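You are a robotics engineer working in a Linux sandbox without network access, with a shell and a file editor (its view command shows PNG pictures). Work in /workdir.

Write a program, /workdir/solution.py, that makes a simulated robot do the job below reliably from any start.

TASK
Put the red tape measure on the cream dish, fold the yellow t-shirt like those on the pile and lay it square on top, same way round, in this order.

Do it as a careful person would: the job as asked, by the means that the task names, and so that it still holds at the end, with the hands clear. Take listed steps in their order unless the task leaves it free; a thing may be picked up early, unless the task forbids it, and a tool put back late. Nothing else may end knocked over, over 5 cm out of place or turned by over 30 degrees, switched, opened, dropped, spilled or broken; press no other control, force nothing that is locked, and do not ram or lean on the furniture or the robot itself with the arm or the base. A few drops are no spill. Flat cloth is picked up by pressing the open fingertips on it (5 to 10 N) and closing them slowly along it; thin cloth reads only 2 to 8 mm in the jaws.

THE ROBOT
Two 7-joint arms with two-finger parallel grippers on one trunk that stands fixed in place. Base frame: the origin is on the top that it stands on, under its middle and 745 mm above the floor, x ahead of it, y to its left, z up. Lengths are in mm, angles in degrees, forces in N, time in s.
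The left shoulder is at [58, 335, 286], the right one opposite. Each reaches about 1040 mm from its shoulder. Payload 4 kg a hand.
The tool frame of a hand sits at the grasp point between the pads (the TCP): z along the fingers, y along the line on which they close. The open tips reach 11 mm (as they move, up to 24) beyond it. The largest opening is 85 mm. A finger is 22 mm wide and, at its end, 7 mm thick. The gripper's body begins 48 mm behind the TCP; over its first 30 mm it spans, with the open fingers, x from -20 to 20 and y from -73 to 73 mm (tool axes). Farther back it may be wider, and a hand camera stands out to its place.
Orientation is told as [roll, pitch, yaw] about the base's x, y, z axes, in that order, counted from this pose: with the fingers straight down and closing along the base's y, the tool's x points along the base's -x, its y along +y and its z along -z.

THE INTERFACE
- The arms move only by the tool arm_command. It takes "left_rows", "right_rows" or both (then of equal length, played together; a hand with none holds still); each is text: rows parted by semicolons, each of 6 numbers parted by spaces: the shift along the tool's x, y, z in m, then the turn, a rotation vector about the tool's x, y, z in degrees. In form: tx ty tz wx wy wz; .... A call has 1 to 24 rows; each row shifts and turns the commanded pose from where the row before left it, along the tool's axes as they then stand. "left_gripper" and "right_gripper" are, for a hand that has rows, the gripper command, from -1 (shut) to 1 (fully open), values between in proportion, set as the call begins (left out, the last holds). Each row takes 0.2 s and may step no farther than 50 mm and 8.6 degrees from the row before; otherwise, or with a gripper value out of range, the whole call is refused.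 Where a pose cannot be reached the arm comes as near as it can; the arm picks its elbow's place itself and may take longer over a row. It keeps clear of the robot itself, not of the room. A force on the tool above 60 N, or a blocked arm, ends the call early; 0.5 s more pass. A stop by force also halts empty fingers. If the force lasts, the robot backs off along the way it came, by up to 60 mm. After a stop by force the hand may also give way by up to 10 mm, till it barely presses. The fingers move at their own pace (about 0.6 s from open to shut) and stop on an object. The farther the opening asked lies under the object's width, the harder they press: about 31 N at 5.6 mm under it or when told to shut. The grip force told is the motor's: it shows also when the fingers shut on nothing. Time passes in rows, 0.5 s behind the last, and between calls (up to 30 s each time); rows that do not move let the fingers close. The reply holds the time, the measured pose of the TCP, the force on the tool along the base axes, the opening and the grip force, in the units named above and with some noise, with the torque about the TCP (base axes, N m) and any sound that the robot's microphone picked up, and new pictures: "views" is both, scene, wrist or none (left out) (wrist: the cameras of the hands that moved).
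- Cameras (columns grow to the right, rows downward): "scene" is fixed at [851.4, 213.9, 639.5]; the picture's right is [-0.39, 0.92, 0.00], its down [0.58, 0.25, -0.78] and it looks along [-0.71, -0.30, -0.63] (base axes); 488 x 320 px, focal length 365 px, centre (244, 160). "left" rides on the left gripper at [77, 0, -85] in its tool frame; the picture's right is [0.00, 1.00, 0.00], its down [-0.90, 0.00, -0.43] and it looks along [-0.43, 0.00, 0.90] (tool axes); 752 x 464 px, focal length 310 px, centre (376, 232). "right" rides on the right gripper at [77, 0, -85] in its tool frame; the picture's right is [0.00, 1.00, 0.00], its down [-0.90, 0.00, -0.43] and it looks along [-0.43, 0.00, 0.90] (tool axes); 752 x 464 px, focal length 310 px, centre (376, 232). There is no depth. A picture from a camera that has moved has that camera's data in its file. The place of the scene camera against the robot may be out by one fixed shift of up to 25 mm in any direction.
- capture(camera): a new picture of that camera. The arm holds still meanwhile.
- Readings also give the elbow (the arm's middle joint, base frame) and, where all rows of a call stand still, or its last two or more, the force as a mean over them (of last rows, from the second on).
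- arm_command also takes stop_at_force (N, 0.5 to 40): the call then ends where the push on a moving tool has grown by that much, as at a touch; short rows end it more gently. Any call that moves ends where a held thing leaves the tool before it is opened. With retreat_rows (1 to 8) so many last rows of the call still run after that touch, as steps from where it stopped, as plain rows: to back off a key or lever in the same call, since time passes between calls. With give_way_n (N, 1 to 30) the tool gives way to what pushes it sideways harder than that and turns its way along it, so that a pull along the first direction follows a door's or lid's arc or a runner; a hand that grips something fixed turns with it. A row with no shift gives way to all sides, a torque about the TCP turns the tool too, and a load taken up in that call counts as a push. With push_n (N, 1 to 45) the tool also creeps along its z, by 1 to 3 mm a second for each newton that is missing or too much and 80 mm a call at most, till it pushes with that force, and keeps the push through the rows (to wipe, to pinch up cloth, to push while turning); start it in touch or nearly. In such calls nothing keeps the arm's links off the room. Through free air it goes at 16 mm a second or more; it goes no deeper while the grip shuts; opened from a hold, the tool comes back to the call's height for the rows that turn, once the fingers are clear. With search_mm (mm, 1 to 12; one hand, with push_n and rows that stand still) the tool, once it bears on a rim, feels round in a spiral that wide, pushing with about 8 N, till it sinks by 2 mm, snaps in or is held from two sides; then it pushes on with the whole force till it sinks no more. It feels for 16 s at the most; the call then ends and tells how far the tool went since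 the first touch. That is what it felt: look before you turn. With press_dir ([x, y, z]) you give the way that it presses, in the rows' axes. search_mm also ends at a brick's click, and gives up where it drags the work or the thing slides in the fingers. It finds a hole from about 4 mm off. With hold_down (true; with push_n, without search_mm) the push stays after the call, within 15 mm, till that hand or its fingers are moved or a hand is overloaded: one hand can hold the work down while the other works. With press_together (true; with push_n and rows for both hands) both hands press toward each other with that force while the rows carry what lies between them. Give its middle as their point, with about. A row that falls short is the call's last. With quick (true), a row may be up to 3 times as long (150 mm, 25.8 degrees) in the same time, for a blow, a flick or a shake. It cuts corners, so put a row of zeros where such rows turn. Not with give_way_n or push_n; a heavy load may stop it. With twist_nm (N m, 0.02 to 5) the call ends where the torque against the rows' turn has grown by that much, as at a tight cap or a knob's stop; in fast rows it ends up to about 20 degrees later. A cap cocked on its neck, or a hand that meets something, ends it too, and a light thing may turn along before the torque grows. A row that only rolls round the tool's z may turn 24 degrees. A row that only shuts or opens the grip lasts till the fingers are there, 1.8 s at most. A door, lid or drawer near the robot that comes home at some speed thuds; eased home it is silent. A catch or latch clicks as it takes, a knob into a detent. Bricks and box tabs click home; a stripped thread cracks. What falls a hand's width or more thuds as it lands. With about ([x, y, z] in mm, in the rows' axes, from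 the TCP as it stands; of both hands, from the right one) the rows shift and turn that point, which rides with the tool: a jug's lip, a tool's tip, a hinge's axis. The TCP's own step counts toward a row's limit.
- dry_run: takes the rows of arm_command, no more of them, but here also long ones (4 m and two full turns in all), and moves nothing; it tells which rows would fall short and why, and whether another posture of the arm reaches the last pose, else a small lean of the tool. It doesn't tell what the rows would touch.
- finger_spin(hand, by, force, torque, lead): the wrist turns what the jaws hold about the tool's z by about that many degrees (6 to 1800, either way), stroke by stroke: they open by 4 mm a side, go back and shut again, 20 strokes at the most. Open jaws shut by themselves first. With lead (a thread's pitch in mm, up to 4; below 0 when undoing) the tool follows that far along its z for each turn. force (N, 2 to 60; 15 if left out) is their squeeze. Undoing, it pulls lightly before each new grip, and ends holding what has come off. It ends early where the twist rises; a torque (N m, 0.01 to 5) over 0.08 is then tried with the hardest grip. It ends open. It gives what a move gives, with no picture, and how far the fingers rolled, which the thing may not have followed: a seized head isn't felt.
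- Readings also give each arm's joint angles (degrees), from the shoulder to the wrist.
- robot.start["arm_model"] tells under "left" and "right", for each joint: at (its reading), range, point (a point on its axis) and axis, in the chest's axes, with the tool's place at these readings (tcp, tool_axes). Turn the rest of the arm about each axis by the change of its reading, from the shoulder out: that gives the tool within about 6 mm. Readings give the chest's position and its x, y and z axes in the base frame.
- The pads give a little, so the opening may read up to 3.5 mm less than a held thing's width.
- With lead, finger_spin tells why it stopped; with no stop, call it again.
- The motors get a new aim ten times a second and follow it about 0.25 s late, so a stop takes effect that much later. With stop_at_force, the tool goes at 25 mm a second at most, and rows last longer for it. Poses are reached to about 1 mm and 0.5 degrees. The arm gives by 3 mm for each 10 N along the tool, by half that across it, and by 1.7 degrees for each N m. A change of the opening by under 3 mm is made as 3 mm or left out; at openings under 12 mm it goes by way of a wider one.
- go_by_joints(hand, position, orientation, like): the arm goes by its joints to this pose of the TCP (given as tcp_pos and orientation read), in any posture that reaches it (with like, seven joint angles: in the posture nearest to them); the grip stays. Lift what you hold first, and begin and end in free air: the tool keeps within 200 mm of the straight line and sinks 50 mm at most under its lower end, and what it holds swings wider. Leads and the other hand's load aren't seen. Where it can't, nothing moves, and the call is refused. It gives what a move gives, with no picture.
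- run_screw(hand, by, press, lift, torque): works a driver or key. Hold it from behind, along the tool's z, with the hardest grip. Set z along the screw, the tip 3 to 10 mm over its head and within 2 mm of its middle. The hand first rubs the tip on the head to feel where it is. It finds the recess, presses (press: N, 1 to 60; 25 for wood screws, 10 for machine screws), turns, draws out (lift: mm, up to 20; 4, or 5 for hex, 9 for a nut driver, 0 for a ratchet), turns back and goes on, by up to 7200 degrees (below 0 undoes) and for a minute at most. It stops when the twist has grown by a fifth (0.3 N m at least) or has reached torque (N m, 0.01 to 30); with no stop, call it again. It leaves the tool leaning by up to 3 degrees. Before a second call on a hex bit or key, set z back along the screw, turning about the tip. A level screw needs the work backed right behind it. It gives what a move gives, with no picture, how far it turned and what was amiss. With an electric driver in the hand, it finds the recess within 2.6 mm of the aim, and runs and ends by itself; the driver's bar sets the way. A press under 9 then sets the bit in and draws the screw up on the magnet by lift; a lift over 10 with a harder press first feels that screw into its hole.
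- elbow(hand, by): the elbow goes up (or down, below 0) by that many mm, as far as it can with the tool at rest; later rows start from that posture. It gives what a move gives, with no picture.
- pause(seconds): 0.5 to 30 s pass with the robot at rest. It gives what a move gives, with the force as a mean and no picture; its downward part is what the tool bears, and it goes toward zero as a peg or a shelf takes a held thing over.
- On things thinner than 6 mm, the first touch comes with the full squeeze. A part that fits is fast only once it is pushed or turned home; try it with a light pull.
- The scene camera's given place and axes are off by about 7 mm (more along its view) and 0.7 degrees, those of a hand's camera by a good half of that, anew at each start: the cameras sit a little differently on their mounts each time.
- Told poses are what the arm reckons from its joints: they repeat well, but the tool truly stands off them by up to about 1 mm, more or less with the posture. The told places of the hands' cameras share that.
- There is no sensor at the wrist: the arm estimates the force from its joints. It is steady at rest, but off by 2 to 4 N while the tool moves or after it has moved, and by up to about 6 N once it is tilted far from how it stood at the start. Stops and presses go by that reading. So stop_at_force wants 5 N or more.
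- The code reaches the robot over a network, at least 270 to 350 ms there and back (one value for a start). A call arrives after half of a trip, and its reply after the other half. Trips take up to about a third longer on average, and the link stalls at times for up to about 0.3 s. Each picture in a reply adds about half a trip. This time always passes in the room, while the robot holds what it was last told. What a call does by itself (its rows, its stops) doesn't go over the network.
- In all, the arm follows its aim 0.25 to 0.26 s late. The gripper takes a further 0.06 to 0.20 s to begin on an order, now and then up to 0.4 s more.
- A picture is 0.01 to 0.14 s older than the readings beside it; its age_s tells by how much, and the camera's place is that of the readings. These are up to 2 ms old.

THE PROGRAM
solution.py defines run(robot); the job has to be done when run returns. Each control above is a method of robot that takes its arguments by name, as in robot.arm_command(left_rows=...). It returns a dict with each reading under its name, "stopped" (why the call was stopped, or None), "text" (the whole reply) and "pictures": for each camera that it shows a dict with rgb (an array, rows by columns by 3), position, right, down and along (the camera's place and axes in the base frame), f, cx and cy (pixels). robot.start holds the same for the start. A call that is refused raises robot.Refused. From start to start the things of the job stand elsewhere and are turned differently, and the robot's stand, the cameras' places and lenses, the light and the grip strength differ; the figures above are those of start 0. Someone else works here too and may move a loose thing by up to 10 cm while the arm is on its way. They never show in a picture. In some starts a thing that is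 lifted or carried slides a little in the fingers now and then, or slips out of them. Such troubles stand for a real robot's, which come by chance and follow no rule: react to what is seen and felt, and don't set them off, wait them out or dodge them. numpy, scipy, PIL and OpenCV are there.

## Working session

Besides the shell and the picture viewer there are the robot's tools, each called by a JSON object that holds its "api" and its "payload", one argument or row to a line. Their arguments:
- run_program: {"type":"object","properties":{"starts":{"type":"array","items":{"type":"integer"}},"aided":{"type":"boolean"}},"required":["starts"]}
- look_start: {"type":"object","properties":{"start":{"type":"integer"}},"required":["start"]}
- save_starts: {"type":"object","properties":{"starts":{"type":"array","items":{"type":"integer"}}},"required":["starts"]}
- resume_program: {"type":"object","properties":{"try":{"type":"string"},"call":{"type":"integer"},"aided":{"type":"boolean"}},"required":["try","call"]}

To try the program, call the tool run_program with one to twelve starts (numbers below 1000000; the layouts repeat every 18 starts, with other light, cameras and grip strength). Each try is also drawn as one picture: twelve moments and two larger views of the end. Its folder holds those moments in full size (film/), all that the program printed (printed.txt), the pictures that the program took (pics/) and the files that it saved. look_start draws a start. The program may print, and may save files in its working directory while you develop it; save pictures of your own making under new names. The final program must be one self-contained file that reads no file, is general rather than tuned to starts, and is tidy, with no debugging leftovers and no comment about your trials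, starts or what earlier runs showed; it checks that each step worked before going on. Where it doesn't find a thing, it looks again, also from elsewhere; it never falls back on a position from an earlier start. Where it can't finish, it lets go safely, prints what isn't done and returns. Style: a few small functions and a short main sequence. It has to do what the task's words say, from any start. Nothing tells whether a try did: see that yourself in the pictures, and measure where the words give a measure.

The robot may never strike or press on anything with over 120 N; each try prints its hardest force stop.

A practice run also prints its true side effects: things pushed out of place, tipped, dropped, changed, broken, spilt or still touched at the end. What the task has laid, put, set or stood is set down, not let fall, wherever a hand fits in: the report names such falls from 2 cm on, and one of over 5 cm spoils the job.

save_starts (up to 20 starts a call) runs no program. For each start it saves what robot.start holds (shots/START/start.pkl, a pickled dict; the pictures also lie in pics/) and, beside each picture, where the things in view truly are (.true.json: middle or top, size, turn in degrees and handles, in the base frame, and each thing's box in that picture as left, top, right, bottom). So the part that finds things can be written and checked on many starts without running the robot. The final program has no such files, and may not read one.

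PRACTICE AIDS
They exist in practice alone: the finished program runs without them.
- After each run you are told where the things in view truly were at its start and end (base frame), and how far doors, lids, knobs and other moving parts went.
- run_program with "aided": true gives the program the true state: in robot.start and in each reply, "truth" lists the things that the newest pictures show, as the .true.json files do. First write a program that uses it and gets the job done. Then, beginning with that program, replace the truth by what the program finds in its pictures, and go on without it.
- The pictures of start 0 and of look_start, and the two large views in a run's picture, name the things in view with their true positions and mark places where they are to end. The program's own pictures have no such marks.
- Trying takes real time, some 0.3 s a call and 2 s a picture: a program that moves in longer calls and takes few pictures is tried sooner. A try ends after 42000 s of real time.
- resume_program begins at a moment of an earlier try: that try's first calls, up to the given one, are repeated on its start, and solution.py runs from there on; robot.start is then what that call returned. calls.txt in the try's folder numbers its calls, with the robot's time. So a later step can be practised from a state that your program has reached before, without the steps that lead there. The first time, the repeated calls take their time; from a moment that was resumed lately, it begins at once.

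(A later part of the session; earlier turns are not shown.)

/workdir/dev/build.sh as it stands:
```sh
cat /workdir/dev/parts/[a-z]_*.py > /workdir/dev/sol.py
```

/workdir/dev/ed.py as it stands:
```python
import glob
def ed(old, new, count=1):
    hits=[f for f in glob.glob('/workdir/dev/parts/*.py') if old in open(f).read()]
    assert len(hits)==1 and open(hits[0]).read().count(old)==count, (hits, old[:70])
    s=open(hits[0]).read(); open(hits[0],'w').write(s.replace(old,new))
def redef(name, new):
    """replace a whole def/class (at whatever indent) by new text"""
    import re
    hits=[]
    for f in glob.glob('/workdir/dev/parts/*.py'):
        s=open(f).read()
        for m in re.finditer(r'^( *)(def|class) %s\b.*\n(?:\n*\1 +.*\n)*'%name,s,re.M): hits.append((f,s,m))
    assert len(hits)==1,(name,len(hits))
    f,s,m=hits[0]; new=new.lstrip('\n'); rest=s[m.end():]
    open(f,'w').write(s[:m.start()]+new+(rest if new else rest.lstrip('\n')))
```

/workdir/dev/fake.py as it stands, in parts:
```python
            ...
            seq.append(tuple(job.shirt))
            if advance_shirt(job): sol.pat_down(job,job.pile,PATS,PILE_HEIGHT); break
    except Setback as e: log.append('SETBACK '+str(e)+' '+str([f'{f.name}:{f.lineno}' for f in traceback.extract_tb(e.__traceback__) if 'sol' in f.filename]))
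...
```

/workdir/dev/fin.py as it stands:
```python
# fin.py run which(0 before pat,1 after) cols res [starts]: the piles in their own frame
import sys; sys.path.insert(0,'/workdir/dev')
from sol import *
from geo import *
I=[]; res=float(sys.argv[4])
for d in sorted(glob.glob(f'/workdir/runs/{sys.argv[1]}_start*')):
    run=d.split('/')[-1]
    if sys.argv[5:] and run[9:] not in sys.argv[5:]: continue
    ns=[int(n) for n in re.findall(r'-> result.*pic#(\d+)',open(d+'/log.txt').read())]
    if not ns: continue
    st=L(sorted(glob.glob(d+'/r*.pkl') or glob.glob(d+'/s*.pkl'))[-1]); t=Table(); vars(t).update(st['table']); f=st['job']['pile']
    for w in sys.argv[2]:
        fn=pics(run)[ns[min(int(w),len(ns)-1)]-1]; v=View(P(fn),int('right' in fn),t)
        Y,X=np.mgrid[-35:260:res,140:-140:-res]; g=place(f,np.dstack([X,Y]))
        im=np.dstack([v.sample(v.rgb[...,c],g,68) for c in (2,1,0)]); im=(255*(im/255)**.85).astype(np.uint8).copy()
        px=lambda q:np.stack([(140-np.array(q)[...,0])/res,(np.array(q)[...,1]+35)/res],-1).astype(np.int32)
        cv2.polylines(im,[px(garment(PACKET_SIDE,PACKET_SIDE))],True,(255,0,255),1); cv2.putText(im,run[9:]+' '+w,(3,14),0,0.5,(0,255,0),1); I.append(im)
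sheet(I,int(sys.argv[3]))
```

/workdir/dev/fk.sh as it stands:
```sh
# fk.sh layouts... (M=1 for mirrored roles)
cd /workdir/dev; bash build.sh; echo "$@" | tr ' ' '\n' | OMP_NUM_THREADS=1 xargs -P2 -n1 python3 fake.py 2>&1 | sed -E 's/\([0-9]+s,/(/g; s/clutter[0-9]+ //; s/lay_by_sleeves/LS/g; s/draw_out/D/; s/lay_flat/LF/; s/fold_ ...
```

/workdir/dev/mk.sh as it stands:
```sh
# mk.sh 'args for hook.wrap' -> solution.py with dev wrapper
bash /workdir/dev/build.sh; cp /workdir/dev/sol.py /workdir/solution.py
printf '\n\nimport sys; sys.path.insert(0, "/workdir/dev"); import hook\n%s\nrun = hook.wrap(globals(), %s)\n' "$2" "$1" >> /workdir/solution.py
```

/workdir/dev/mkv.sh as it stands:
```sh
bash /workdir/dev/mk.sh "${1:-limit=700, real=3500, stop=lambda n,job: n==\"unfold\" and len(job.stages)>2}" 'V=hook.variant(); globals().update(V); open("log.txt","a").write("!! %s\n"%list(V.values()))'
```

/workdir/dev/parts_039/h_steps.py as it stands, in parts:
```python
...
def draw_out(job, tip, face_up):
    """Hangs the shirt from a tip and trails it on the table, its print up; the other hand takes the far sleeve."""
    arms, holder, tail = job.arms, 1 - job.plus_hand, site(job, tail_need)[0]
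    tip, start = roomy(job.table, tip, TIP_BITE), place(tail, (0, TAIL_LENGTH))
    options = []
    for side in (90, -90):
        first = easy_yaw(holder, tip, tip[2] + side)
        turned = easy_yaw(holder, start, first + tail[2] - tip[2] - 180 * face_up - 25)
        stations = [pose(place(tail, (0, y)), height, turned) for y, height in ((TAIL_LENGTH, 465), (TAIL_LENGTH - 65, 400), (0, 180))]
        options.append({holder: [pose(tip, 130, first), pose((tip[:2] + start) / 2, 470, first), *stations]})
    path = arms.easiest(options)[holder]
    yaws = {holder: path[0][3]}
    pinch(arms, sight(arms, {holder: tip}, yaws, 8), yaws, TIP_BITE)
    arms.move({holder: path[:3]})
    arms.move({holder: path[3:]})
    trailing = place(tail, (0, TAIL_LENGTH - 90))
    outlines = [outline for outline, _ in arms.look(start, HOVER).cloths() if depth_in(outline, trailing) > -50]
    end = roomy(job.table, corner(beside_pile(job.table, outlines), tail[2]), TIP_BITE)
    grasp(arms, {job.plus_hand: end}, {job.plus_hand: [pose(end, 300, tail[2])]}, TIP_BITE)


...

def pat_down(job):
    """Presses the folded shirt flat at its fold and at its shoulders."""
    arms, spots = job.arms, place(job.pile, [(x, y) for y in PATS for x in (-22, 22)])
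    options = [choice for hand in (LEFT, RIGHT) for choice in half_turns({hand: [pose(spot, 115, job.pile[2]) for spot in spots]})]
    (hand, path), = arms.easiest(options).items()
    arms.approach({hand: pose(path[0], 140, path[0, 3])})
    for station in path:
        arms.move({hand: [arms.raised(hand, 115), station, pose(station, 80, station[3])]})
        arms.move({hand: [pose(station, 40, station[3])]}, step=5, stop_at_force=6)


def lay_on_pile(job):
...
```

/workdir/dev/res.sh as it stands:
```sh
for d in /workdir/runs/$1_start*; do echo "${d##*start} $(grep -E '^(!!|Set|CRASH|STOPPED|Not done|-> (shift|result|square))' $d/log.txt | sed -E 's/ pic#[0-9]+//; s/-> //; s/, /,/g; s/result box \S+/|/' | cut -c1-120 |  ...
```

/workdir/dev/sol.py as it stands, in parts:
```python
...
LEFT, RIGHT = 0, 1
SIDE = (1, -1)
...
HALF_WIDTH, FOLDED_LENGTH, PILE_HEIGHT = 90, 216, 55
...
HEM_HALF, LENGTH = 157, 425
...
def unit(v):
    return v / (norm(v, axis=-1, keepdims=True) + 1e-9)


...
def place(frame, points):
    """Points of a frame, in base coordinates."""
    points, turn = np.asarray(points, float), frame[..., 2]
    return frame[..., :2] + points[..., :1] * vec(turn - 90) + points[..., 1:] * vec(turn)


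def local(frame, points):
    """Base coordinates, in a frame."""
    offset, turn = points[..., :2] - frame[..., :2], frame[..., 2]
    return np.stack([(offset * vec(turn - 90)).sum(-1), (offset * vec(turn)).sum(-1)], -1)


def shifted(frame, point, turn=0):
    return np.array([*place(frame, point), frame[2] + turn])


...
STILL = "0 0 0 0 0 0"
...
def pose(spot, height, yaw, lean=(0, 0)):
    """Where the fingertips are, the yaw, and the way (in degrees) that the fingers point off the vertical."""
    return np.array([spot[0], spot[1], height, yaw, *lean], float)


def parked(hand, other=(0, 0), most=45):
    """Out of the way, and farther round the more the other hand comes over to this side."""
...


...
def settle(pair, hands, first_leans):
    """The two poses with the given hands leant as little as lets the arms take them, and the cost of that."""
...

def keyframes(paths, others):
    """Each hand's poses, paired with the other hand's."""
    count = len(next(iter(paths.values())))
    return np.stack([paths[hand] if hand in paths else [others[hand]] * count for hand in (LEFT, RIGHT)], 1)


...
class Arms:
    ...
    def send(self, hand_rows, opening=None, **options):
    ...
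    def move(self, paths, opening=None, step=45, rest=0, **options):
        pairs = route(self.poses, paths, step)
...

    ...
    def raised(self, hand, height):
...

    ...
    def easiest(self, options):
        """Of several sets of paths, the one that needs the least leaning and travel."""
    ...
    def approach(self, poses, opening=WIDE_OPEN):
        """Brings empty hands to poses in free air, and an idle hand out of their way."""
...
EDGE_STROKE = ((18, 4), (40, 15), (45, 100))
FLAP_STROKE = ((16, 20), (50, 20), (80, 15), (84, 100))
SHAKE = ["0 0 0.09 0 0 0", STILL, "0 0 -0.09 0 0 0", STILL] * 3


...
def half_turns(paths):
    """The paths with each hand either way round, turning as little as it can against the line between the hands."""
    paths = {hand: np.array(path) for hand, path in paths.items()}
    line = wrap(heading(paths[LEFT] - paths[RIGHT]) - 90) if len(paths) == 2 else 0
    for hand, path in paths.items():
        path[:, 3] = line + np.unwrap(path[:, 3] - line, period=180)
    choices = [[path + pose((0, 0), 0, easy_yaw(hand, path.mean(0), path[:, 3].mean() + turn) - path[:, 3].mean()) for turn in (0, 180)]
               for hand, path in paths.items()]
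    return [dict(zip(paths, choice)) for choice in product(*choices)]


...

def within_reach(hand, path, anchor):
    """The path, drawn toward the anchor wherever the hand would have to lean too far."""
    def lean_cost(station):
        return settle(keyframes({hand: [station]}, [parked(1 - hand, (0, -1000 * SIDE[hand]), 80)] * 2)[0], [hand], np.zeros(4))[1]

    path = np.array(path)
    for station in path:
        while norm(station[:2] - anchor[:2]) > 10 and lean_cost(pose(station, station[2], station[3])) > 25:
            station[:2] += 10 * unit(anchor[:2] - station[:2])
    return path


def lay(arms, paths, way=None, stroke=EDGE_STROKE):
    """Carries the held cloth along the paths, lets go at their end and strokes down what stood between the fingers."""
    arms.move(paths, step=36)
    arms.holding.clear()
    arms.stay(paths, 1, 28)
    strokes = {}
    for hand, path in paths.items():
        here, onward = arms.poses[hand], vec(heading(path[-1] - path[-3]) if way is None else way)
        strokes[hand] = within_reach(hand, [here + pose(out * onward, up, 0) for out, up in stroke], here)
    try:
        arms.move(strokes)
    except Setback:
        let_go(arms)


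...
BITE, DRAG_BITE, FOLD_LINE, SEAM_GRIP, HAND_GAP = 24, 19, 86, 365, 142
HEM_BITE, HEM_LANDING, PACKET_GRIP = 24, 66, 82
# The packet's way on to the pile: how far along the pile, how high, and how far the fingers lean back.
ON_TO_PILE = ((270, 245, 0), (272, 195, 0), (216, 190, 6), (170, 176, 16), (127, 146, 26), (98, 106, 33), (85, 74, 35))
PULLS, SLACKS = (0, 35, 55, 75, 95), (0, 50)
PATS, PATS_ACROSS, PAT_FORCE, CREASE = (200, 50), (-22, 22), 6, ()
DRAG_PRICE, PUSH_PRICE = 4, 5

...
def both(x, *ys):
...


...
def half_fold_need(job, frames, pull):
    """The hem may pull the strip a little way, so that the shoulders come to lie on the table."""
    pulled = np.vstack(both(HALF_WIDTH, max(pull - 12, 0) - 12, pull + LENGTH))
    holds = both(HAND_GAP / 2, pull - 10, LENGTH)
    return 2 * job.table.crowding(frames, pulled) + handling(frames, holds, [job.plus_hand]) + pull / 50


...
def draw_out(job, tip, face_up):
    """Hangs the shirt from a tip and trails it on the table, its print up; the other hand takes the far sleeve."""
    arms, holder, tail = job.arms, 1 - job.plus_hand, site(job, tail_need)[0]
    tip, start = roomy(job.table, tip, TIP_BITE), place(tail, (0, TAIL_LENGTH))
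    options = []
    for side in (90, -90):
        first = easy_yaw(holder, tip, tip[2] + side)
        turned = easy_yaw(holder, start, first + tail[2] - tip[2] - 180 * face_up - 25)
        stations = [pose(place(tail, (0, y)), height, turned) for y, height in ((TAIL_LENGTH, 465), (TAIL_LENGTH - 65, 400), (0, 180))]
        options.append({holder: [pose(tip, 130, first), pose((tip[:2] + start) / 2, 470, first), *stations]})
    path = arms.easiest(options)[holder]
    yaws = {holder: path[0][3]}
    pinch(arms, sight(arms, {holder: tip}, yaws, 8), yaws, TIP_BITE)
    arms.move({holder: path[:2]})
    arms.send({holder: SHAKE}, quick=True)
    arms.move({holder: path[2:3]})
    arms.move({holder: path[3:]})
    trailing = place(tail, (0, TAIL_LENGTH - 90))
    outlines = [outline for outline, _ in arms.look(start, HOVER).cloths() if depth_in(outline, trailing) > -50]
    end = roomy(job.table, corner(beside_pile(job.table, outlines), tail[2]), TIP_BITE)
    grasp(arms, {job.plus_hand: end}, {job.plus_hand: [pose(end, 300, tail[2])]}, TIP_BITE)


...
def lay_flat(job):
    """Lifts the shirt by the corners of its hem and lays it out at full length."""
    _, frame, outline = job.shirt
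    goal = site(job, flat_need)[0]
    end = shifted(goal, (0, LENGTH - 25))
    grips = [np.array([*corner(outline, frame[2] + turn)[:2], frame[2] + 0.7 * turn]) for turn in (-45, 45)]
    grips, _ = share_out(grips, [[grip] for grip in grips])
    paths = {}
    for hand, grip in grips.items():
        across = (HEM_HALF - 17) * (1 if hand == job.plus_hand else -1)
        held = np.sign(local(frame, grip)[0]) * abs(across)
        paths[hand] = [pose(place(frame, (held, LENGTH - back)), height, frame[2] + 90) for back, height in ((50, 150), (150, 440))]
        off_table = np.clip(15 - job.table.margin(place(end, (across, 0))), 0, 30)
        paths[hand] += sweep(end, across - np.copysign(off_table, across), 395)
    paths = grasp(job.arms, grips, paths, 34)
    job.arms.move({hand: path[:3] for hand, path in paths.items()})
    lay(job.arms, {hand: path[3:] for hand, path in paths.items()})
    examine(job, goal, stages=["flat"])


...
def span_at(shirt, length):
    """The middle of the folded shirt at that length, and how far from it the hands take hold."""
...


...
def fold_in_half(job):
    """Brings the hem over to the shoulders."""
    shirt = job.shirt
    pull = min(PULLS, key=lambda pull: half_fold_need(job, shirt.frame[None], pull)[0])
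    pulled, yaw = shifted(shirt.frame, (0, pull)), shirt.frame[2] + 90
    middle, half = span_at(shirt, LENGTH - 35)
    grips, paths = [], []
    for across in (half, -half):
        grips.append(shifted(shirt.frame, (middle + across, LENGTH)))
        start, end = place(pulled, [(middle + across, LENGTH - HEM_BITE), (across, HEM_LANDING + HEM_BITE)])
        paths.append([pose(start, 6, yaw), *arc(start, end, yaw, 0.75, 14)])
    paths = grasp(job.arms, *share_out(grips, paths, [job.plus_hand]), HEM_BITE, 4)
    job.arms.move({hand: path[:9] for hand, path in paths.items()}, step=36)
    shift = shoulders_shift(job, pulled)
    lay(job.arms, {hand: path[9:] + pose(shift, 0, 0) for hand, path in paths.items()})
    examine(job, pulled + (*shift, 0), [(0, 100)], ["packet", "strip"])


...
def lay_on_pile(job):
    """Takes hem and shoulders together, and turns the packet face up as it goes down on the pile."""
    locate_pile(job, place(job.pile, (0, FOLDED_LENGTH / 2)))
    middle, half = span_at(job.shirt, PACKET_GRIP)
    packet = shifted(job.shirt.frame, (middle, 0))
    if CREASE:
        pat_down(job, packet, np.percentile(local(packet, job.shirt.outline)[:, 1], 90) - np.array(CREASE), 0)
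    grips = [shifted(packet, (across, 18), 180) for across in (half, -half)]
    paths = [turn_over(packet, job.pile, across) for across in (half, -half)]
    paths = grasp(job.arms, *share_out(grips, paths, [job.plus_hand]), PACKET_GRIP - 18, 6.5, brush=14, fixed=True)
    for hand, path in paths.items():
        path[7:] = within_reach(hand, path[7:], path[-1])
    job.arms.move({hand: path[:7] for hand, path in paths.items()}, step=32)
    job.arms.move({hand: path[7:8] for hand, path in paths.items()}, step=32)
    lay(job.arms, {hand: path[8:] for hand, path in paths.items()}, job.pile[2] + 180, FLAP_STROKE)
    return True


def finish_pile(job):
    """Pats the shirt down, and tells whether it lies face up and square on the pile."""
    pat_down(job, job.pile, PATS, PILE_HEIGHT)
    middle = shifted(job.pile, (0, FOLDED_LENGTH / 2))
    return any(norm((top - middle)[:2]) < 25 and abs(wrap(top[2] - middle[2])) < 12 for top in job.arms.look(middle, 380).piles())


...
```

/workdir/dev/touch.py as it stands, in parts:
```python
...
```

View /workdir/dev/v.png

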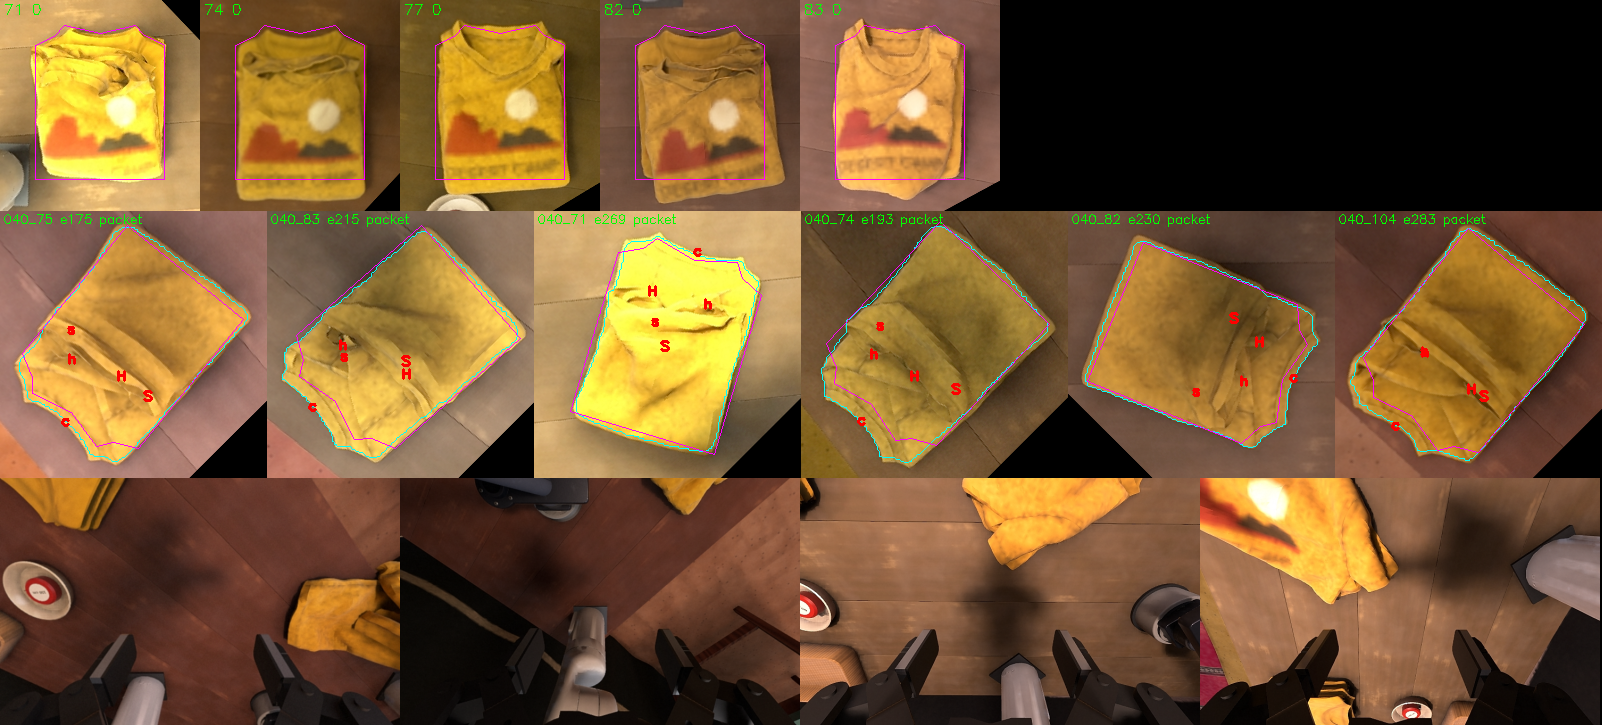

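```bash
cd /workdir/dev
cat > e.py <<'EOF'
from ed import *
ed('''    arms.move({holder: path[:2]})
    arms.send({holder: SHAKE}, quick=True)
    arms.move({holder: path[2:3]})
''','''    arms.move({holder: path[:3]})
''')
ed('''SHAKE = ["0 0 0.09 0 0 0", STILL, "0 0 -0.09 0 0 0", STILL] * 3
''','')
ed('((16, 20), (50, 20), (80, 15), (84, 100))','((16, 18), (50, 12), (80, 4), (84, 100))')
ed('HEM_BITE, HEM_LANDING, PACKET_GRIP = 24, 66, 82','HEM_BITE, HEM_LANDING, PACKET_GRIP, PACKET_GAP = 24, 48, 82, 128')
ed('((270, 245, 0), (272, 195, 0), (216, 190, 6), (170, 176, 16), (127, 146, 26), (98, 106, 33), (85, 74, 35))','((255, 235, 15), (257, 188, 15), (210, 183, 17), (162, 170, 21), (118, 142, 27), (87, 104, 33), (72, 74, 35))')
ed('''PATS, PATS_ACROSS, PAT_FORCE, CREASE = (200, 50), (-22, 22), 6, ()
''','''PATS = [(x, y) for y in (155, 112, 70) for x in (-22, 22)]
''')
ed('''    if CREASE:
        pat_down(job, packet, np.percentile(local(packet, job.shirt.outline)[:, 1], 90) - np.array(CREASE), 0)
''','')
ed('pat_down(job, job.pile, PATS, PILE_HEIGHT)','pat_down(job)')
redef('pat_down','''
def pat_down(job):
    """Presses the folded shirt flat, from its fold to its shoulders."""
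    arms, spots = job.arms, place(job.pile, PATS)
    options = [choice for hand in (LEFT, RIGHT) for choice in half_turns({hand: [pose(spot, 100, job.pile[2]) for spot in spots]})]
    (hand, path), = arms.easiest(options).items()
    arms.approach({hand: pose(path[0], 150, path[0, 3])})
    for station in path:
        arms.move({hand: [arms.raised(hand, 100), station, pose(station, 75, station[3])]})
        arms.move({hand: [pose(station, 28, station[3])]}, step=5, stop_at_force=10)
''')
ed('''    middle, half = span_at(job.shirt, PACKET_GRIP)
    packet = shifted(job.shirt.frame, (middle, 0))
''','''    packet, half = shifted(job.shirt.frame, (span_at(job.shirt, PACKET_GRIP)[0], 0)), PACKET_GAP / 2
''')
redef('within_reach','''
def within_reach(paths, anchor):
    """The paths, drawn toward the station with that index wherever a hand would have to lean too far."""
    def lean_cost(hand, station):
        upright = keyframes({hand: [pose(station, station[2], station[3])]}, [parked(1 - hand, (0, -1000 * SIDE[hand]), 80)] * 2)
        return settle(upright[0], [hand], np.zeros(4))[1]

    keys = np.stack(list(paths.values()), 1)
    for key in keys:
        while norm((keys[anchor] - key)[0, :2]) > 10 and max(map(lean_cost, paths, key)) > 25:
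            key[:, :2] += 10 * unit((keys[anchor] - key)[:, :2])
    return dict(zip(paths, keys.transpose(1, 0, 2)))
''')
ed('''        strokes[hand] = within_reach(hand, [here + pose(out * onward, up, 0) for out, up in stroke], here)
''','''        strokes.update(within_reach({hand: [here + pose(out * onward, up, 0) for out, up in ((0, 0), *stroke)]}, 0))
''')
ed('''        arms.move(strokes)
''','''        arms.move({hand: path[1:] for hand, path in strokes.items()})
''')
ed('''    for hand, path in paths.items():
        path[7:] = within_reach(hand, path[7:], path[-1])
    job.arms.move({hand: path[:7] for hand, path in paths.items()}, step=32)
    job.arms.move({hand: path[7:8] for hand, path in paths.items()}, step=32)
    lay(job.arms, {hand: path[8:] for hand, path in paths.items()}, job.pile[2] + 180, FLAP_STROKE)
''','''    down = within_reach(part(paths, -len(ON_TO_PILE)), -1)
    job.arms.move(part(paths, 0, -len(ON_TO_PILE)), step=32)
    job.arms.move(part(down, 0, 1), step=32)
    lay(job.arms, part(down, 1), job.pile[2] + 180, FLAP_STROKE)
''')
ed('''def keyframes(paths, others):''','''def part(paths, start, stop=None):
    return {hand: path[start:stop] for hand, path in paths.items()}


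def keyframes(paths, others):''')
ed('arms.move({hand: path[1:] for hand, path in strokes.items()})','arms.move(part(strokes, 1))')
ed('job.arms.move({hand: path[:3] for hand, path in paths.items()})','job.arms.move(part(paths, 0, 3))')
ed('{hand: path[3:] for hand, path in paths.items()}','part(paths, 3)')
ed('{hand: path[:9] for hand, path in paths.items()}','part(paths, 0, 9)')
ed('both(HAND_GAP / 2, pull - 10, LENGTH)','both(HAND_GAP / 2, pull - 35, LENGTH)')
EOF
python3 e.py; sed -i 's/sol.pat_down(job,job.pile,PATS,PILE_HEIGHT)/sol.pat_down(job)/' fake.py; sed -n 26,62p fake.py
```

```text
last={}
def site_(job,need,f=sol.site):
    out=f(job,need); last[need.__name__]=out[0]; log.append(f'{need.__name__[:-5]}{I(out[0])}:{out[1]:.0f}'.replace(' ','')); return out
class V:
    def cloths(s,h=0): return [(resample(place(last['tail_need'],[(0,400),(60,300),(0,100),(-60,300)]),2),None)]
def examine_(job,frame,spots=((0,110),(0,350)),stages=()):
    for sp in spots: job.arms.look(place(frame,sp))
    st=stages[0] if stages else 'hem out' if len(spots)==1 else 'flat'
    job.shirt=Shirt(st,frame,resample(place(frame,SHAPES.get(st,SHAPES['flat'])),2))
sol.site=site_; sol.shoulders_shift=lambda *a:np.zeros(2); sol.let_go=lambda a:log.append('LETGO'); sol.examine=examine_; Arms.view=lambda s,h:V(); sol.locate_pile=lambda job,*a:job.arms.look(a[0]); sol.edge_near=lambda o,g:g; sol.shift_dish=lambda job,g:log.append('dish')
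def wrapstep(n):
    f=getattr(sol,n)
    def g(job,*a):
        r=job.arms.robot; r.lean=0; t=r.t; out=f(job,*a)
        if out is not False: log.append(f'{n}({r.t-t:.0f}s,L{r.lean:.0f})')
        return out
    setattr(sol,n,g)
for n in 'draw_out lay_by_sleeves lay_flat make_room fold_side fold_in_half lay_on_pile'.split(): wrapstep(n)
if __name__=='__main__':
  for s in map(int,sys.argv[1:]):
    fs=sorted(f for f in glob.glob('/workdir/runs/*/s*_move_tape.pkl') if int(f.split('start')[1].split('/')[0])%18==s)
    if not fs: continue
    log=[]; t0=time.time(); job=main(L(fs[-1]))
    from geo import P,pics
    job.table.things['tape']=[(*truth(s)['red tape measure']['centre'][:2],26)]; job.table.things.pop('clutter',0); job.table.find_clutter([View(P(f),int('right' in f),job.table) for f in pics(fs[-1].split('/')[-2])[1:9]]); del job.table.things['tape'],job.table.things['shirt']
    try:
        job.home=job.dish; park=job.parking=dish_parking(job); log=[f'clutter{len(job.table.things.get("clutter",[]))} park{I(job.dish)}>{I(park)}']; job.dish=park; job.table.things['dish']=[(*park,56)]; heap=job.shirt.outline; seq=[]
        for i in range(12):
            seq.append(tuple(job.shirt))
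            if advance_shirt(job): sol.pat_down(job); break
    except Setback as e: log.append('SETBACK '+str(e)+' '+str([f'{f.name}:{f.lineno}' for f in traceback.extract_tb(e.__traceback__) if 'sol' in f.filename]))
    pickle.dump((vars(job.table),job.home,last,job.pile,seq),open(f'/tmp/fk{s}_0.pkl','wb'))
    print(s,'t=%.0f cpu=%.0f'%(job.arms.robot.t,time.time()-t0),*log,flush=True)
```

```bash
cd /workdir/dev; python3 - <<'EOF'
from ed import *
ed('pose(spot, 100, job.pile[2])','pose(spot, 88, job.pile[2])')
ed('[arms.raised(hand, 100), station, pose(station, 75, station[3])]','[arms.raised(hand, 88), station, pose(station, 72, station[3])]')
EOF
bash fk.sh 17 10 7 14 5 4 12 16 0 6 | sed -E 's/park.*(LF)/\1/'; python3 -c "
open('queue.txt','w').write('{}\n'*12)"; bash mkv.sh 'limit=900, real=4500'; rm -rf parts_041; cp -r parts parts_041
```

```text
0 cpu=12 LF(L30) FS(L9) FS(L13) FH(L20) LP(L42)
4 cpu=15 LF(L26) FS(L14) FS(L12) FH(L24) LP(L36)
5 cpu=17 LF(L21) FS(L7) MR(L10) FS(L15) FH(L30) LP(L40)
6 cpu=13 LF(L30) FS(L12) FS(L6) FH(L20) LP(L52)
7 cpu=16 LF(L30) FS(L22) MR(L17) FS(L15) MR(L14) FH(L21) LP(L56)
10 cpu=17 LF(L24) FS(L16) MR(L16) FS(L10) MR(L17) FH(L23) LP(L47)
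12 cpu=18 LF(L27) FS(L5) FS(L23) FH(L18) LP(L36)
14 cpu=17 LF(L21) FS(L10) FS(L14) MR(L10) FH(L31) LP(L39)
16 cpu=17 LF(L21) FS(L16) MR(L11) FS(L8) FH(L28) LP(L45)
17 cpu=20 LF(L13) FS(L6) MR(L9) FS(L10) FH(L25) LP(L47)
```

{"api": "run_program", "payload": {
  "starts": [89,100,97,122,95,76,84,88,98,85,105,150],
  "aided": true
}}

```text
start 89: the program ran to its end; ended at 602 s after 260 calls; force stops 0; side effects: none; picture: runs/041_start89/film.png
truly, at the start (base frame, mm): red tape measure middle [94.0, -175.0, 8.0], turned 144.0 degrees; cream dish middle [504.0, -161.0, 10.0], turned 139.0 degrees; yellow t-shirt middle [200.0, 107.0, 24.0], its own corners (two of the hem, then the upper outer ends) [[215.0, 95.0, 0.0], [200.0, 160.0, 0.0], [190.0, 201.0, 4.0], [241.0, 17.0, -1.0]], the middle of its top edge [234.0, 217.0, 0.0], 24% lying open; shallow palm tray middle [615.0, -548.0, 21.0], turned -88.0 degrees; folded yellow t-shirt middle [190.0, -509.0, 47.0]; folded yellow t-shirt middle [196.0, -510.0, 27.0]; folded yellow t-shirt middle [190.0, -505.0, 8.0]
truly, at the end (base frame, mm): red tape measure middle [501.0, -158.0, 13.0], turned 143.0 degrees; cream dish middle [504.0, -161.0, 10.0], turned 139.0 degrees; yellow t-shirt middle [228.0, -510.0, 52.0], its own corners (two of the hem, then the upper outer ends) [[325.0, -459.0, 49.0], [307.0, -540.0, 58.0], [255.0, -459.0, 51.0], [240.0, -543.0, 50.0]], the middle of its top edge [323.0, -488.0, 53.0], 25% lying open; folded yellow t-shirt middle [192.0, -509.0, 34.0]; folded yellow t-shirt middle [197.0, -510.0, 19.0]; folded yellow t-shirt middle [190.0, -504.0, 5.0]; shallow palm tray middle [615.0, -548.0, 21.0], turned -88.0 degrees

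start 100: the program ran to its end; ended at 610 s after 276 calls; force stops 0; side effects: none; picture: runs/041_start100/film.png
truly, at the start (base frame, mm): red tape measure middle [226.0, 211.0, 9.0], turned 126.0 degrees; cream dish middle [38.0, 201.0, 11.0], turned -81.0 degrees; yellow t-shirt middle [223.0, -185.0, 25.0], its own corners (two of the hem, then the upper outer ends) [[204.0, -182.0, 0.0], [249.0, -231.0, 1.0], [278.0, -262.0, 5.0], [142.0, -127.0, 0.0]], the middle of its top edge [248.0, -297.0, 1.0], 24% lying open; folded yellow t-shirt middle [283.0, 410.0, 48.0]; folded yellow t-shirt middle [277.0, 411.0, 28.0]; folded yellow t-shirt middle [283.0, 405.0, 9.0]
truly, at the end (base frame, mm): red tape measure middle [37.0, 207.0, 14.0], turned 122.0 degrees; cream dish middle [34.0, 206.0, 11.0], turned -83.0 degrees; yellow t-shirt middle [281.0, 422.0, 52.0], its own corners (two of the hem, then the upper outer ends) [[205.0, 393.0, 65.0], [185.0, 443.0, 66.0], [237.0, 393.0, 57.0], [239.0, 458.0, 49.0]], the middle of its top edge [223.0, 418.0, 71.0], 24% lying open; folded yellow t-shirt middle [281.0, 411.0, 35.0]; folded yellow t-shirt middle [276.0, 411.0, 20.0]; folded yellow t-shirt middle [282.0, 405.0, 6.0]

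start 97: the program ran to its end; ended at 905 s after 408 calls; force stops 0; side effects: none; picture: runs/041_start97/film.png
truly, at the start (base frame, mm): red tape measure middle [139.0, 54.0, 8.0], turned 175.0 degrees; cream dish middle [38.0, 175.0, 10.0], turned -84.0 degrees; yellow t-shirt middle [206.0, -114.0, 24.0], its own corners (two of the hem, then the upper outer ends) [[187.0, -114.0, 0.0], [236.0, -158.0, 0.0], [268.0, -186.0, 4.0], [120.0, -65.0, -1.0]], the middle of its top edge [241.0, -224.0, 0.0], 24% lying open
truly, at the end (base frame, mm): red tape measure middle [28.0, 188.0, 13.0], turned -177.0 degrees; cream dish middle [31.0, 186.0, 10.0], turned -75.0 degrees; yellow t-shirt middle [150.0, -63.0, 7.0], its own corners (two of the hem, then the upper outer ends) [[175.0, 139.0, 19.0], [260.0, 121.0, 0.0], [90.0, -141.0, 25.0], [139.0, -188.0, 18.0]], the middle of its top edge [119.0, -248.0, 0.0], 45% lying open; folded yellow t-shirt middle [194.0, 525.0, 47.0]; folded yellow t-shirt middle [188.0, 525.0, 27.0]; folded yellow t-shirt middle [195.0, 520.0, 8.0]

start 122: the program ran to its end; ended at 530 s after 230 calls; force stops 0; side effects: none; picture: runs/041_start122/film.png
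truly, at the start (base frame, mm): red tape measure middle [442.0, 143.0, 5.0], turned 94.0 degrees; cream dish middle [334.0, 482.0, 6.0], turned 128.0 degrees; yellow t-shirt middle [119.0, -135.0, 20.0], its own corners (two of the hem, then the upper outer ends) [[111.0, -118.0, -4.0], [98.0, -184.0, -4.0], [90.0, -225.0, 0.0], [119.0, -36.0, -4.0]], the middle of its top edge [43.0, -221.0, -4.0], 24% lying open; folded yellow t-shirt middle [565.0, 365.0, 43.0]; folded yellow t-shirt middle [561.0, 370.0, 24.0]; folded yellow t-shirt middle [562.0, 362.0, 4.0]
truly, at the end (base frame, mm): red tape measure middle [334.0, 479.0, 10.0], turned 94.0 degrees; cream dish middle [334.0, 482.0, 6.0], turned 128.0 degrees; yellow t-shirt middle [581.0, 356.0, 48.0], its own corners (two of the hem, then the upper outer ends) [[487.0, 390.0, 47.0], [549.0, 419.0, 44.0], [531.0, 342.0, 56.0], [609.0, 418.0, 48.0]], the middle of its top edge [494.0, 427.0, 52.0], 25% lying open; folded yellow t-shirt middle [565.0, 366.0, 31.0]; folded yellow t-shirt middle [560.0, 371.0, 16.0]; folded yellow t-shirt middle [561.0, 362.0, 2.0]

start 95: the program ran to its end; ended at 590 s after 266 calls; force stops 0; side effects: none; picture: runs/041_start95/film.png
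truly, at the start (base frame, mm): red tape measure middle [218.0, 134.0, 10.0], turned -77.0 degrees; cream dish middle [326.0, 53.0, 12.0], turned 81.0 degrees; yellow t-shirt middle [121.0, -114.0, 25.0], its own corners (two of the hem, then the upper outer ends) [[113.0, -97.0, 1.0], [95.0, -161.0, 1.0], [84.0, -202.0, 5.0], [128.0, -16.0, 1.0]], the middle of its top edge [38.0, -193.0, 1.0], 24% lying open; folded yellow t-shirt middle [446.0, 302.0, 48.0]; folded yellow t-shirt middle [441.0, 306.0, 29.0]; folded yellow t-shirt middle [443.0, 298.0, 9.0]
truly, at the end (base frame, mm): red tape measure middle [332.0, 49.0, 15.0], turned -74.0 degrees; cream dish middle [330.0, 52.0, 12.0], turned 84.0 degrees; yellow t-shirt middle [465.0, 295.0, 52.0], its own corners (two of the hem, then the upper outer ends) [[359.0, 301.0, 58.0], [411.0, 362.0, 45.0], [433.0, 267.0, 59.0], [462.0, 333.0, 49.0]], the middle of its top edge [373.0, 352.0, 54.0], 27% lying open; folded yellow t-shirt middle [446.0, 304.0, 36.0]; folded yellow t-shirt middle [441.0, 307.0, 21.0]; folded yellow t-shirt middle [443.0, 299.0, 7.0]; shallow palm tray middle [231.0, 610.0, 22.0], turned 46.0 degrees

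start 76: the program ran to its end; ended at 591 s after 253 calls; force stops 0; side effects: none; picture: runs/041_start76/film.png
truly, at the start (base frame, mm): red tape measure middle [351.0, 433.0, 7.0], turned -95.0 degrees; cream dish middle [312.0, 270.0, 8.0], turned 74.0 degrees; yellow t-shirt middle [143.0, -129.0, 22.0], its own corners (two of the hem, then the upper outer ends) [[138.0, -111.0, -2.0], [111.0, -172.0, -2.0], [95.0, -211.0, 2.0], [163.0, -32.0, -2.0]], the middle of its top edge [50.0, -197.0, -2.0], 24% lying open; folded yellow t-shirt middle [606.0, 319.0, 45.0]; folded yellow t-shirt middle [600.0, 322.0, 26.0]; folded yellow t-shirt middle [604.0, 314.0, 6.0]; shallow palm tray middle [301.0, 655.0, 19.0], turned 47.0 degrees
truly, at the end (base frame, mm): red tape measure middle [319.0, 273.0, 12.0], turned -99.0 degrees; cream dish middle [317.0, 274.0, 8.0], turned 71.0 degrees; yellow t-shirt middle [628.0, 304.0, 49.0], its own corners (two of the hem, then the upper outer ends) [[526.0, 306.0, 49.0], [551.0, 354.0, 52.0], [576.0, 259.0, 47.0], [641.0, 327.0, 51.0]], the middle of its top edge [531.0, 343.0, 50.0], 25% lying open; folded yellow t-shirt middle [606.0, 319.0, 33.0]; folded yellow t-shirt middle [600.0, 322.0, 18.0]; folded yellow t-shirt middle [604.0, 314.0, 4.0]; shallow palm tray middle [301.0, 655.0, 19.0], turned 47.0 degrees

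start 84: the program ran to its end; ended at 520 s after 217 calls; force stops 0; side effects: none; picture: runs/041_start84/film.png
truly, at the start (base frame, mm): red tape measure middle [339.0, 34.0, 7.0], turned -49.0 degrees; cream dish middle [219.0, 361.0, 8.0], turned -59.0 degrees; yellow t-shirt middle [241.0, -99.0, 22.0], its own corners (two of the hem, then the upper outer ends) [[235.0, -81.0, -2.0], [212.0, -144.0, -2.0], [198.0, -184.0, 2.0], [256.0, -1.0, -3.0]], the middle of its top edge [153.0, -173.0, -2.0], 24% lying open; folded yellow t-shirt middle [601.0, 249.0, 45.0]; folded yellow t-shirt middle [597.0, 253.0, 25.0]; folded yellow t-shirt middle [599.0, 245.0, 6.0]
truly, at the end (base frame, mm): red tape measure middle [222.0, 357.0, 12.0], turned -50.0 degrees; cream dish middle [220.0, 363.0, 8.0], turned -59.0 degrees; yellow t-shirt middle [616.0, 237.0, 50.0], its own corners (two of the hem, then the upper outer ends) [[508.0, 250.0, 60.0], [561.0, 301.0, 53.0], [574.0, 217.0, 50.0], [626.0, 299.0, 47.0]], the middle of its top edge [519.0, 278.0, 58.0], 25% lying open; folded yellow t-shirt middle [601.0, 251.0, 33.0]; shallow palm tray middle [367.0, 653.0, 19.0], turned 45.0 degrees; folded yellow t-shirt middle [596.0, 254.0, 18.0]; folded yellow t-shirt middle [599.0, 245.0, 4.0]

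start 88: the program ran to its end; ended at 561 s after 237 calls; force stops 0; side effects: none; picture: runs/041_start88/film.png
truly, at the start (base frame, mm): red tape measure middle [385.0, 259.0, 5.0], turned 72.0 degrees; cream dish middle [330.0, 417.0, 7.0], turned -61.0 degrees; yellow t-shirt middle [137.0, -94.0, 21.0], its own corners (two of the hem, then the upper outer ends) [[127.0, -78.0, -3.0], [119.0, -144.0, -3.0], [114.0, -186.0, 1.0], [130.0, 5.0, -4.0]], the middle of its top edge [67.0, -185.0, -3.0], 24% lying open; shallow palm tray middle [389.0, 721.0, 18.0], turned 38.0 degrees; folded yellow t-shirt middle [613.0, 334.0, 44.0]; folded yellow t-shirt middle [610.0, 339.0, 24.0]; folded yellow t-shirt middle [609.0, 330.0, 5.0]
truly, at the end (base frame, mm): red tape measure middle [320.0, 424.0, 10.0], turned 65.0 degrees; cream dish middle [323.0, 422.0, 7.0], turned -59.0 degrees; yellow t-shirt middle [620.0, 318.0, 48.0], its own corners (two of the hem, then the upper outer ends) [[531.0, 370.0, 54.0], [572.0, 396.0, 53.0], [559.0, 302.0, 50.0], [643.0, 368.0, 49.0]], the middle of its top edge [563.0, 406.0, 55.0], 25% lying open; folded yellow t-shirt middle [613.0, 334.0, 31.0]; folded yellow t-shirt middle [610.0, 339.0, 16.0]; folded yellow t-shirt middle [609.0, 330.0, 2.0]

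start 98: the program ran to its end; ended at 536 s after 228 calls; force stops 0; side effects: none; picture: runs/041_start98/film.png
truly, at the start (base frame, mm): red tape measure middle [540.0, 144.0, 6.0], turned -147.0 degrees; cream dish middle [327.0, 413.0, 8.0], turned -58.0 degrees; yellow t-shirt middle [210.0, -1.0, 22.0], its own corners (two of the hem, then the upper outer ends) [[202.0, 16.0, -2.0], [188.0, -49.0, -2.0], [180.0, -91.0, 2.0], [210.0, 98.0, -3.0]], the middle of its top edge [134.0, -86.0, -2.0], 24% lying open; folded yellow t-shirt middle [636.0, 299.0, 45.0]; folded yellow t-shirt middle [632.0, 304.0, 25.0]; folded yellow t-shirt middle [633.0, 296.0, 6.0]
truly, at the end (base frame, mm): red tape measure middle [327.0, 410.0, 11.0], turned -146.0 degrees; cream dish middle [328.0, 413.0, 8.0], turned -58.0 degrees; yellow t-shirt middle [646.0, 286.0, 49.0], its own corners (two of the hem, then the upper outer ends) [[554.0, 324.0, 53.0], [592.0, 355.0, 53.0], [587.0, 250.0, 51.0], [659.0, 338.0, 46.0]], the middle of its top edge [566.0, 358.0, 53.0], 25% lying open; folded yellow t-shirt middle [636.0, 299.0, 32.0]; folded yellow t-shirt middle [631.0, 304.0, 17.0]; folded yellow t-shirt middle [632.0, 296.0, 3.0]

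start 85: the program ran to its end; ended at 570 s after 250 calls; force stops 0; side effects: none; picture: runs/041_start85/film.png
truly, at the start (base frame, mm): red tape measure middle [363.0, 380.0, 3.0], turned -46.0 degrees; cream dish middle [345.0, 124.0, 5.0], turned -52.0 degrees; yellow t-shirt middle [159.0, -57.0, 18.0], its own corners (two of the hem, then the upper outer ends) [[155.0, -38.0, -6.0], [128.0, -99.0, -6.0], [111.0, -138.0, -2.0], [180.0, 40.0, -6.0]], the middle of its top edge [67.0, -124.0, -6.0], 24% lying open; folded yellow t-shirt middle [623.0, 371.0, 41.0]; folded yellow t-shirt middle [618.0, 375.0, 22.0]; folded yellow t-shirt middle [620.0, 367.0, 2.0]; shallow palm tray middle [346.0, 711.0, 15.0], turned 45.0 degrees
truly, at the end (base frame, mm): red tape measure middle [351.0, 125.0, 8.0], turned -54.0 degrees; cream dish middle [351.0, 127.0, 5.0], turned -58.0 degrees; yellow t-shirt middle [636.0, 358.0, 46.0], its own corners (two of the hem, then the upper outer ends) [[524.0, 360.0, 68.0], [568.0, 420.0, 49.0], [588.0, 315.0, 54.0], [640.0, 404.0, 42.0]], the middle of its top edge [550.0, 416.0, 57.0], 26% lying open; folded yellow t-shirt middle [623.0, 371.0, 29.0]; folded yellow t-shirt middle [618.0, 375.0, 14.0]; folded yellow t-shirt middle [620.0, 367.0, 0.0]

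start 105: the program ran to its end; ended at 240 s after 124 calls; force stops 0; side effects: none; picture: runs/041_start105/film.png
truly, at the start (base frame, mm): red tape measure middle [295.0, 275.0, 1.0], turned -143.0 degrees; cream dish middle [311.0, 459.0, 2.0], turned 123.0 degrees; yellow t-shirt middle [129.0, -78.0, 16.0], its own corners (two of the hem, then the upper outer ends) [[123.0, -60.0, -8.0], [103.0, -124.0, -8.0], [91.0, -164.0, -4.0], [140.0, 21.0, -8.0]], the middle of its top edge [45.0, -155.0, -8.0], 24% lying open; shallow palm tray middle [425.0, 704.0, 13.0], turned 36.0 degrees; folded yellow t-shirt middle [668.0, 324.0, 39.0]; folded yellow t-shirt middle [665.0, 329.0, 20.0]; folded yellow t-shirt middle [665.0, 320.0, 0.0]
truly, at the end (base frame, mm): red tape measure middle [295.0, 275.0, 1.0], turned -143.0 degrees; cream dish middle [311.0, 459.0, 2.0], turned 123.0 degrees; yellow t-shirt middle [129.0, -78.0, 16.0], its own corners (two of the hem, then the upper outer ends) [[123.0, -60.0, -8.0], [103.0, -124.0, -8.0], [91.0, -164.0, -4.0], [140.0, 21.0, -8.0]], the middle of its top edge [45.0, -155.0, -8.0], 24% lying open; folded yellow t-shirt middle [668.0, 324.0, 39.0]; folded yellow t-shirt middle [665.0, 329.0, 20.0]

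start 150: the program ran to its end; ended at 484 s after 211 calls; force stops 0; side effects: none; picture: runs/041_start150/film.png
truly, at the start (base frame, mm): red tape measure middle [431.0, 170.0, 7.0], turned -95.0 degrees; cream dish middle [391.0, 440.0, 8.0], turned 99.0 degrees; yellow t-shirt middle [258.0, -141.0, 22.0], its own corners (two of the hem, then the upper outer ends) [[256.0, -123.0, -2.0], [221.0, -179.0, -2.0], [199.0, -215.0, 2.0], [293.0, -49.0, -2.0]], the middle of its top edge [156.0, -195.0, -2.0], 24% lying open; folded yellow t-shirt middle [732.0, 282.0, 45.0]; shallow palm tray middle [528.0, 661.0, 19.0], turned 37.0 degrees; folded yellow t-shirt middle [730.0, 288.0, 26.0]
truly, at the end (base frame, mm): red tape measure middle [392.0, 440.0, 12.0], turned -96.0 degrees; cream dish middle [391.0, 440.0, 8.0], turned 99.0 degrees; yellow t-shirt middle [744.0, 272.0, 50.0], its own corners (two of the hem, then the upper outer ends) [[675.0, 346.0, 52.0], [736.0, 372.0, 49.0], [691.0, 264.0, 50.0], [778.0, 311.0, 46.0]], the middle of its top edge [696.0, 363.0, 54.0], 26% lying open; shallow palm tray middle [528.0, 661.0, 19.0], turned 37.0 degrees
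```

```bash
cd /workdir/dev; bash res.sh 041 | sed -E 's/own \S+ top/top/; s/under \S+ //; s/!! \[\] //' | cut -c1-420; python3 touch.py 041; for s in 97 105; do echo "#### $s"; grep -E '^(==|-> (shirt|found|table)|Set)' ../runs/041_start$s/log.txt | cut -c1-130 | sed -E 's/ t=.*//' | tail -22; done;  python3 fin.py 041 01 10 1.75
```

```text
100 shift [0,0] | neck [-19,54] top 108 | neck [-9,47] own [[16,30],[-33,8],[15,62],[-50,62]] top 96 under [-1,-2] square True 
105 Setback: the pile was not found Setback: the pile was not found Not done: the tape measure is not on the dish,and the t-shirt is not folded. 
122 shift [-9,-20] | neck [-1,9] top 108 | neck [2,14] own [[34,35],[-29,60],[39,100],[-70,104]] top 90 under [-1,-1] square True 
150 shift [1,-13] | neck [-5,20] top 108 | neck [-8,21] own [[18,26],[-48,31],[42,106],[-56,105]] top 80 under [0,0] square True 
76 shift [-2,-25] | neck [2,25] top 98 | neck [3,29] own [[39,37],[-14,44],[66,100],[-20,138]] top 73 under [0,0] square True 
84 shift [-7,-19] | neck [14,20] top 102 | neck [14,24] own [[44,29],[-27,48],[39,102],[-58,105]] top 88 under [-2,-1] square True 
85 shift [6,-21] | neck [1,21] top 105 | neck [0,21] own [[61,30],[-12,34],[64,108],[-39,103]] top 86 under [1,1] square True 
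88 shift [-6,-17] | neck [-12,23] top 108 | neck [-10,22] own [[37,29],[-11,35],[60,99],[-47,102]] top 81 under [0,0] square True 
89 shift [-3,-4] | neck [14,-23] top 99 | neck [16,-23] own [[45,-25],[-35,-6],[46,45],[-37,61]] top 88 under [0,-2] square True 
95 Setback: the tape measure was missed shift [0,-21] | neck [-11,17] top 94 | neck [-6,21] own [[45,36],[-35,49],[36,116],[-36,108]] top 78 under [-2,0] square True 
97 Setback: the fingers shut on nothing Setback: the fingers shut on nothing Setback: the fingers shut on nothing STOPPED BY HOOK 
98 shift [5,-22] | neck [-3,20] top 110 | neck [0,17] own [[33,31],[-15,38],[65,106],[-49,99]] top 74 under [0,0] square True 
#### 97
-> shirt strip [92, -278, 78] agree 0.92 hem 19.5 area 68 open 0.47 pic#53 [[-42,424],[44,417],[-54,99],[20,119]]
== make_room call 233
Setback: the fingers shut on nothing
-> shirt strip [92, -278, 79] agree 0.92 hem 17.6 area 67 open 0.46 pic#57 [[-44,422],[44,415],[-54,99],[21,119]]
== unfold call 255
== lay_by_sleeves call 277
-> shirt crumpled [-122, -65, 9] agree 0.00 hem 19.7 area 99 open 0.66 pic#62 
== lay_by_sleeves call 301
-> shirt hem out [-119, 35, -10] agree 0.00 hem 2.9 area 88 open 0.6 pic#67 [[149,425],[-149,423],[-236,222],[204,225]]
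== lay_flat call 314
-> shirt flat [359, -251, 107] agree 0.76 hem 17.5 area 90 open 0.68 pic#71 [[-138,432],[108,419],[59,171],[-230,107]]
== make_room call 333
-> shirt flat [274, -292, 93] agree 0.73 hem 8.9 area 100 open 0.74 pic#75 [[-152,422],[103,451],[109,161],[-228,100]]
== make_room call 352
== fold_side call 352
-> shirt plus open [300, -294, 97] agree 0.74 hem 11.6 area 67 open 0.51 pic#79 [[-42,427],[112,446],[93,160],[40,104]]
== make_room call 371
-> shirt plus open [91, -266, 73] agree 0.85 hem 14.5 area 102 open 0.7 pic#83 [[-38,411],[110,427],[256,123],[29,90]]
== make_room call 390
== fold_side call 390
-> shirt strip [87, -267, 73] agree 0.88 hem 15.4 area 66 open 0.45 pic#87 [[-35,414],[52,421],[-34,121],[26,90]]
== make_room call 408
#### 105
== survey call 0
Setback: the pile was not found
== survey call 64
Setback: the pile was not found
```

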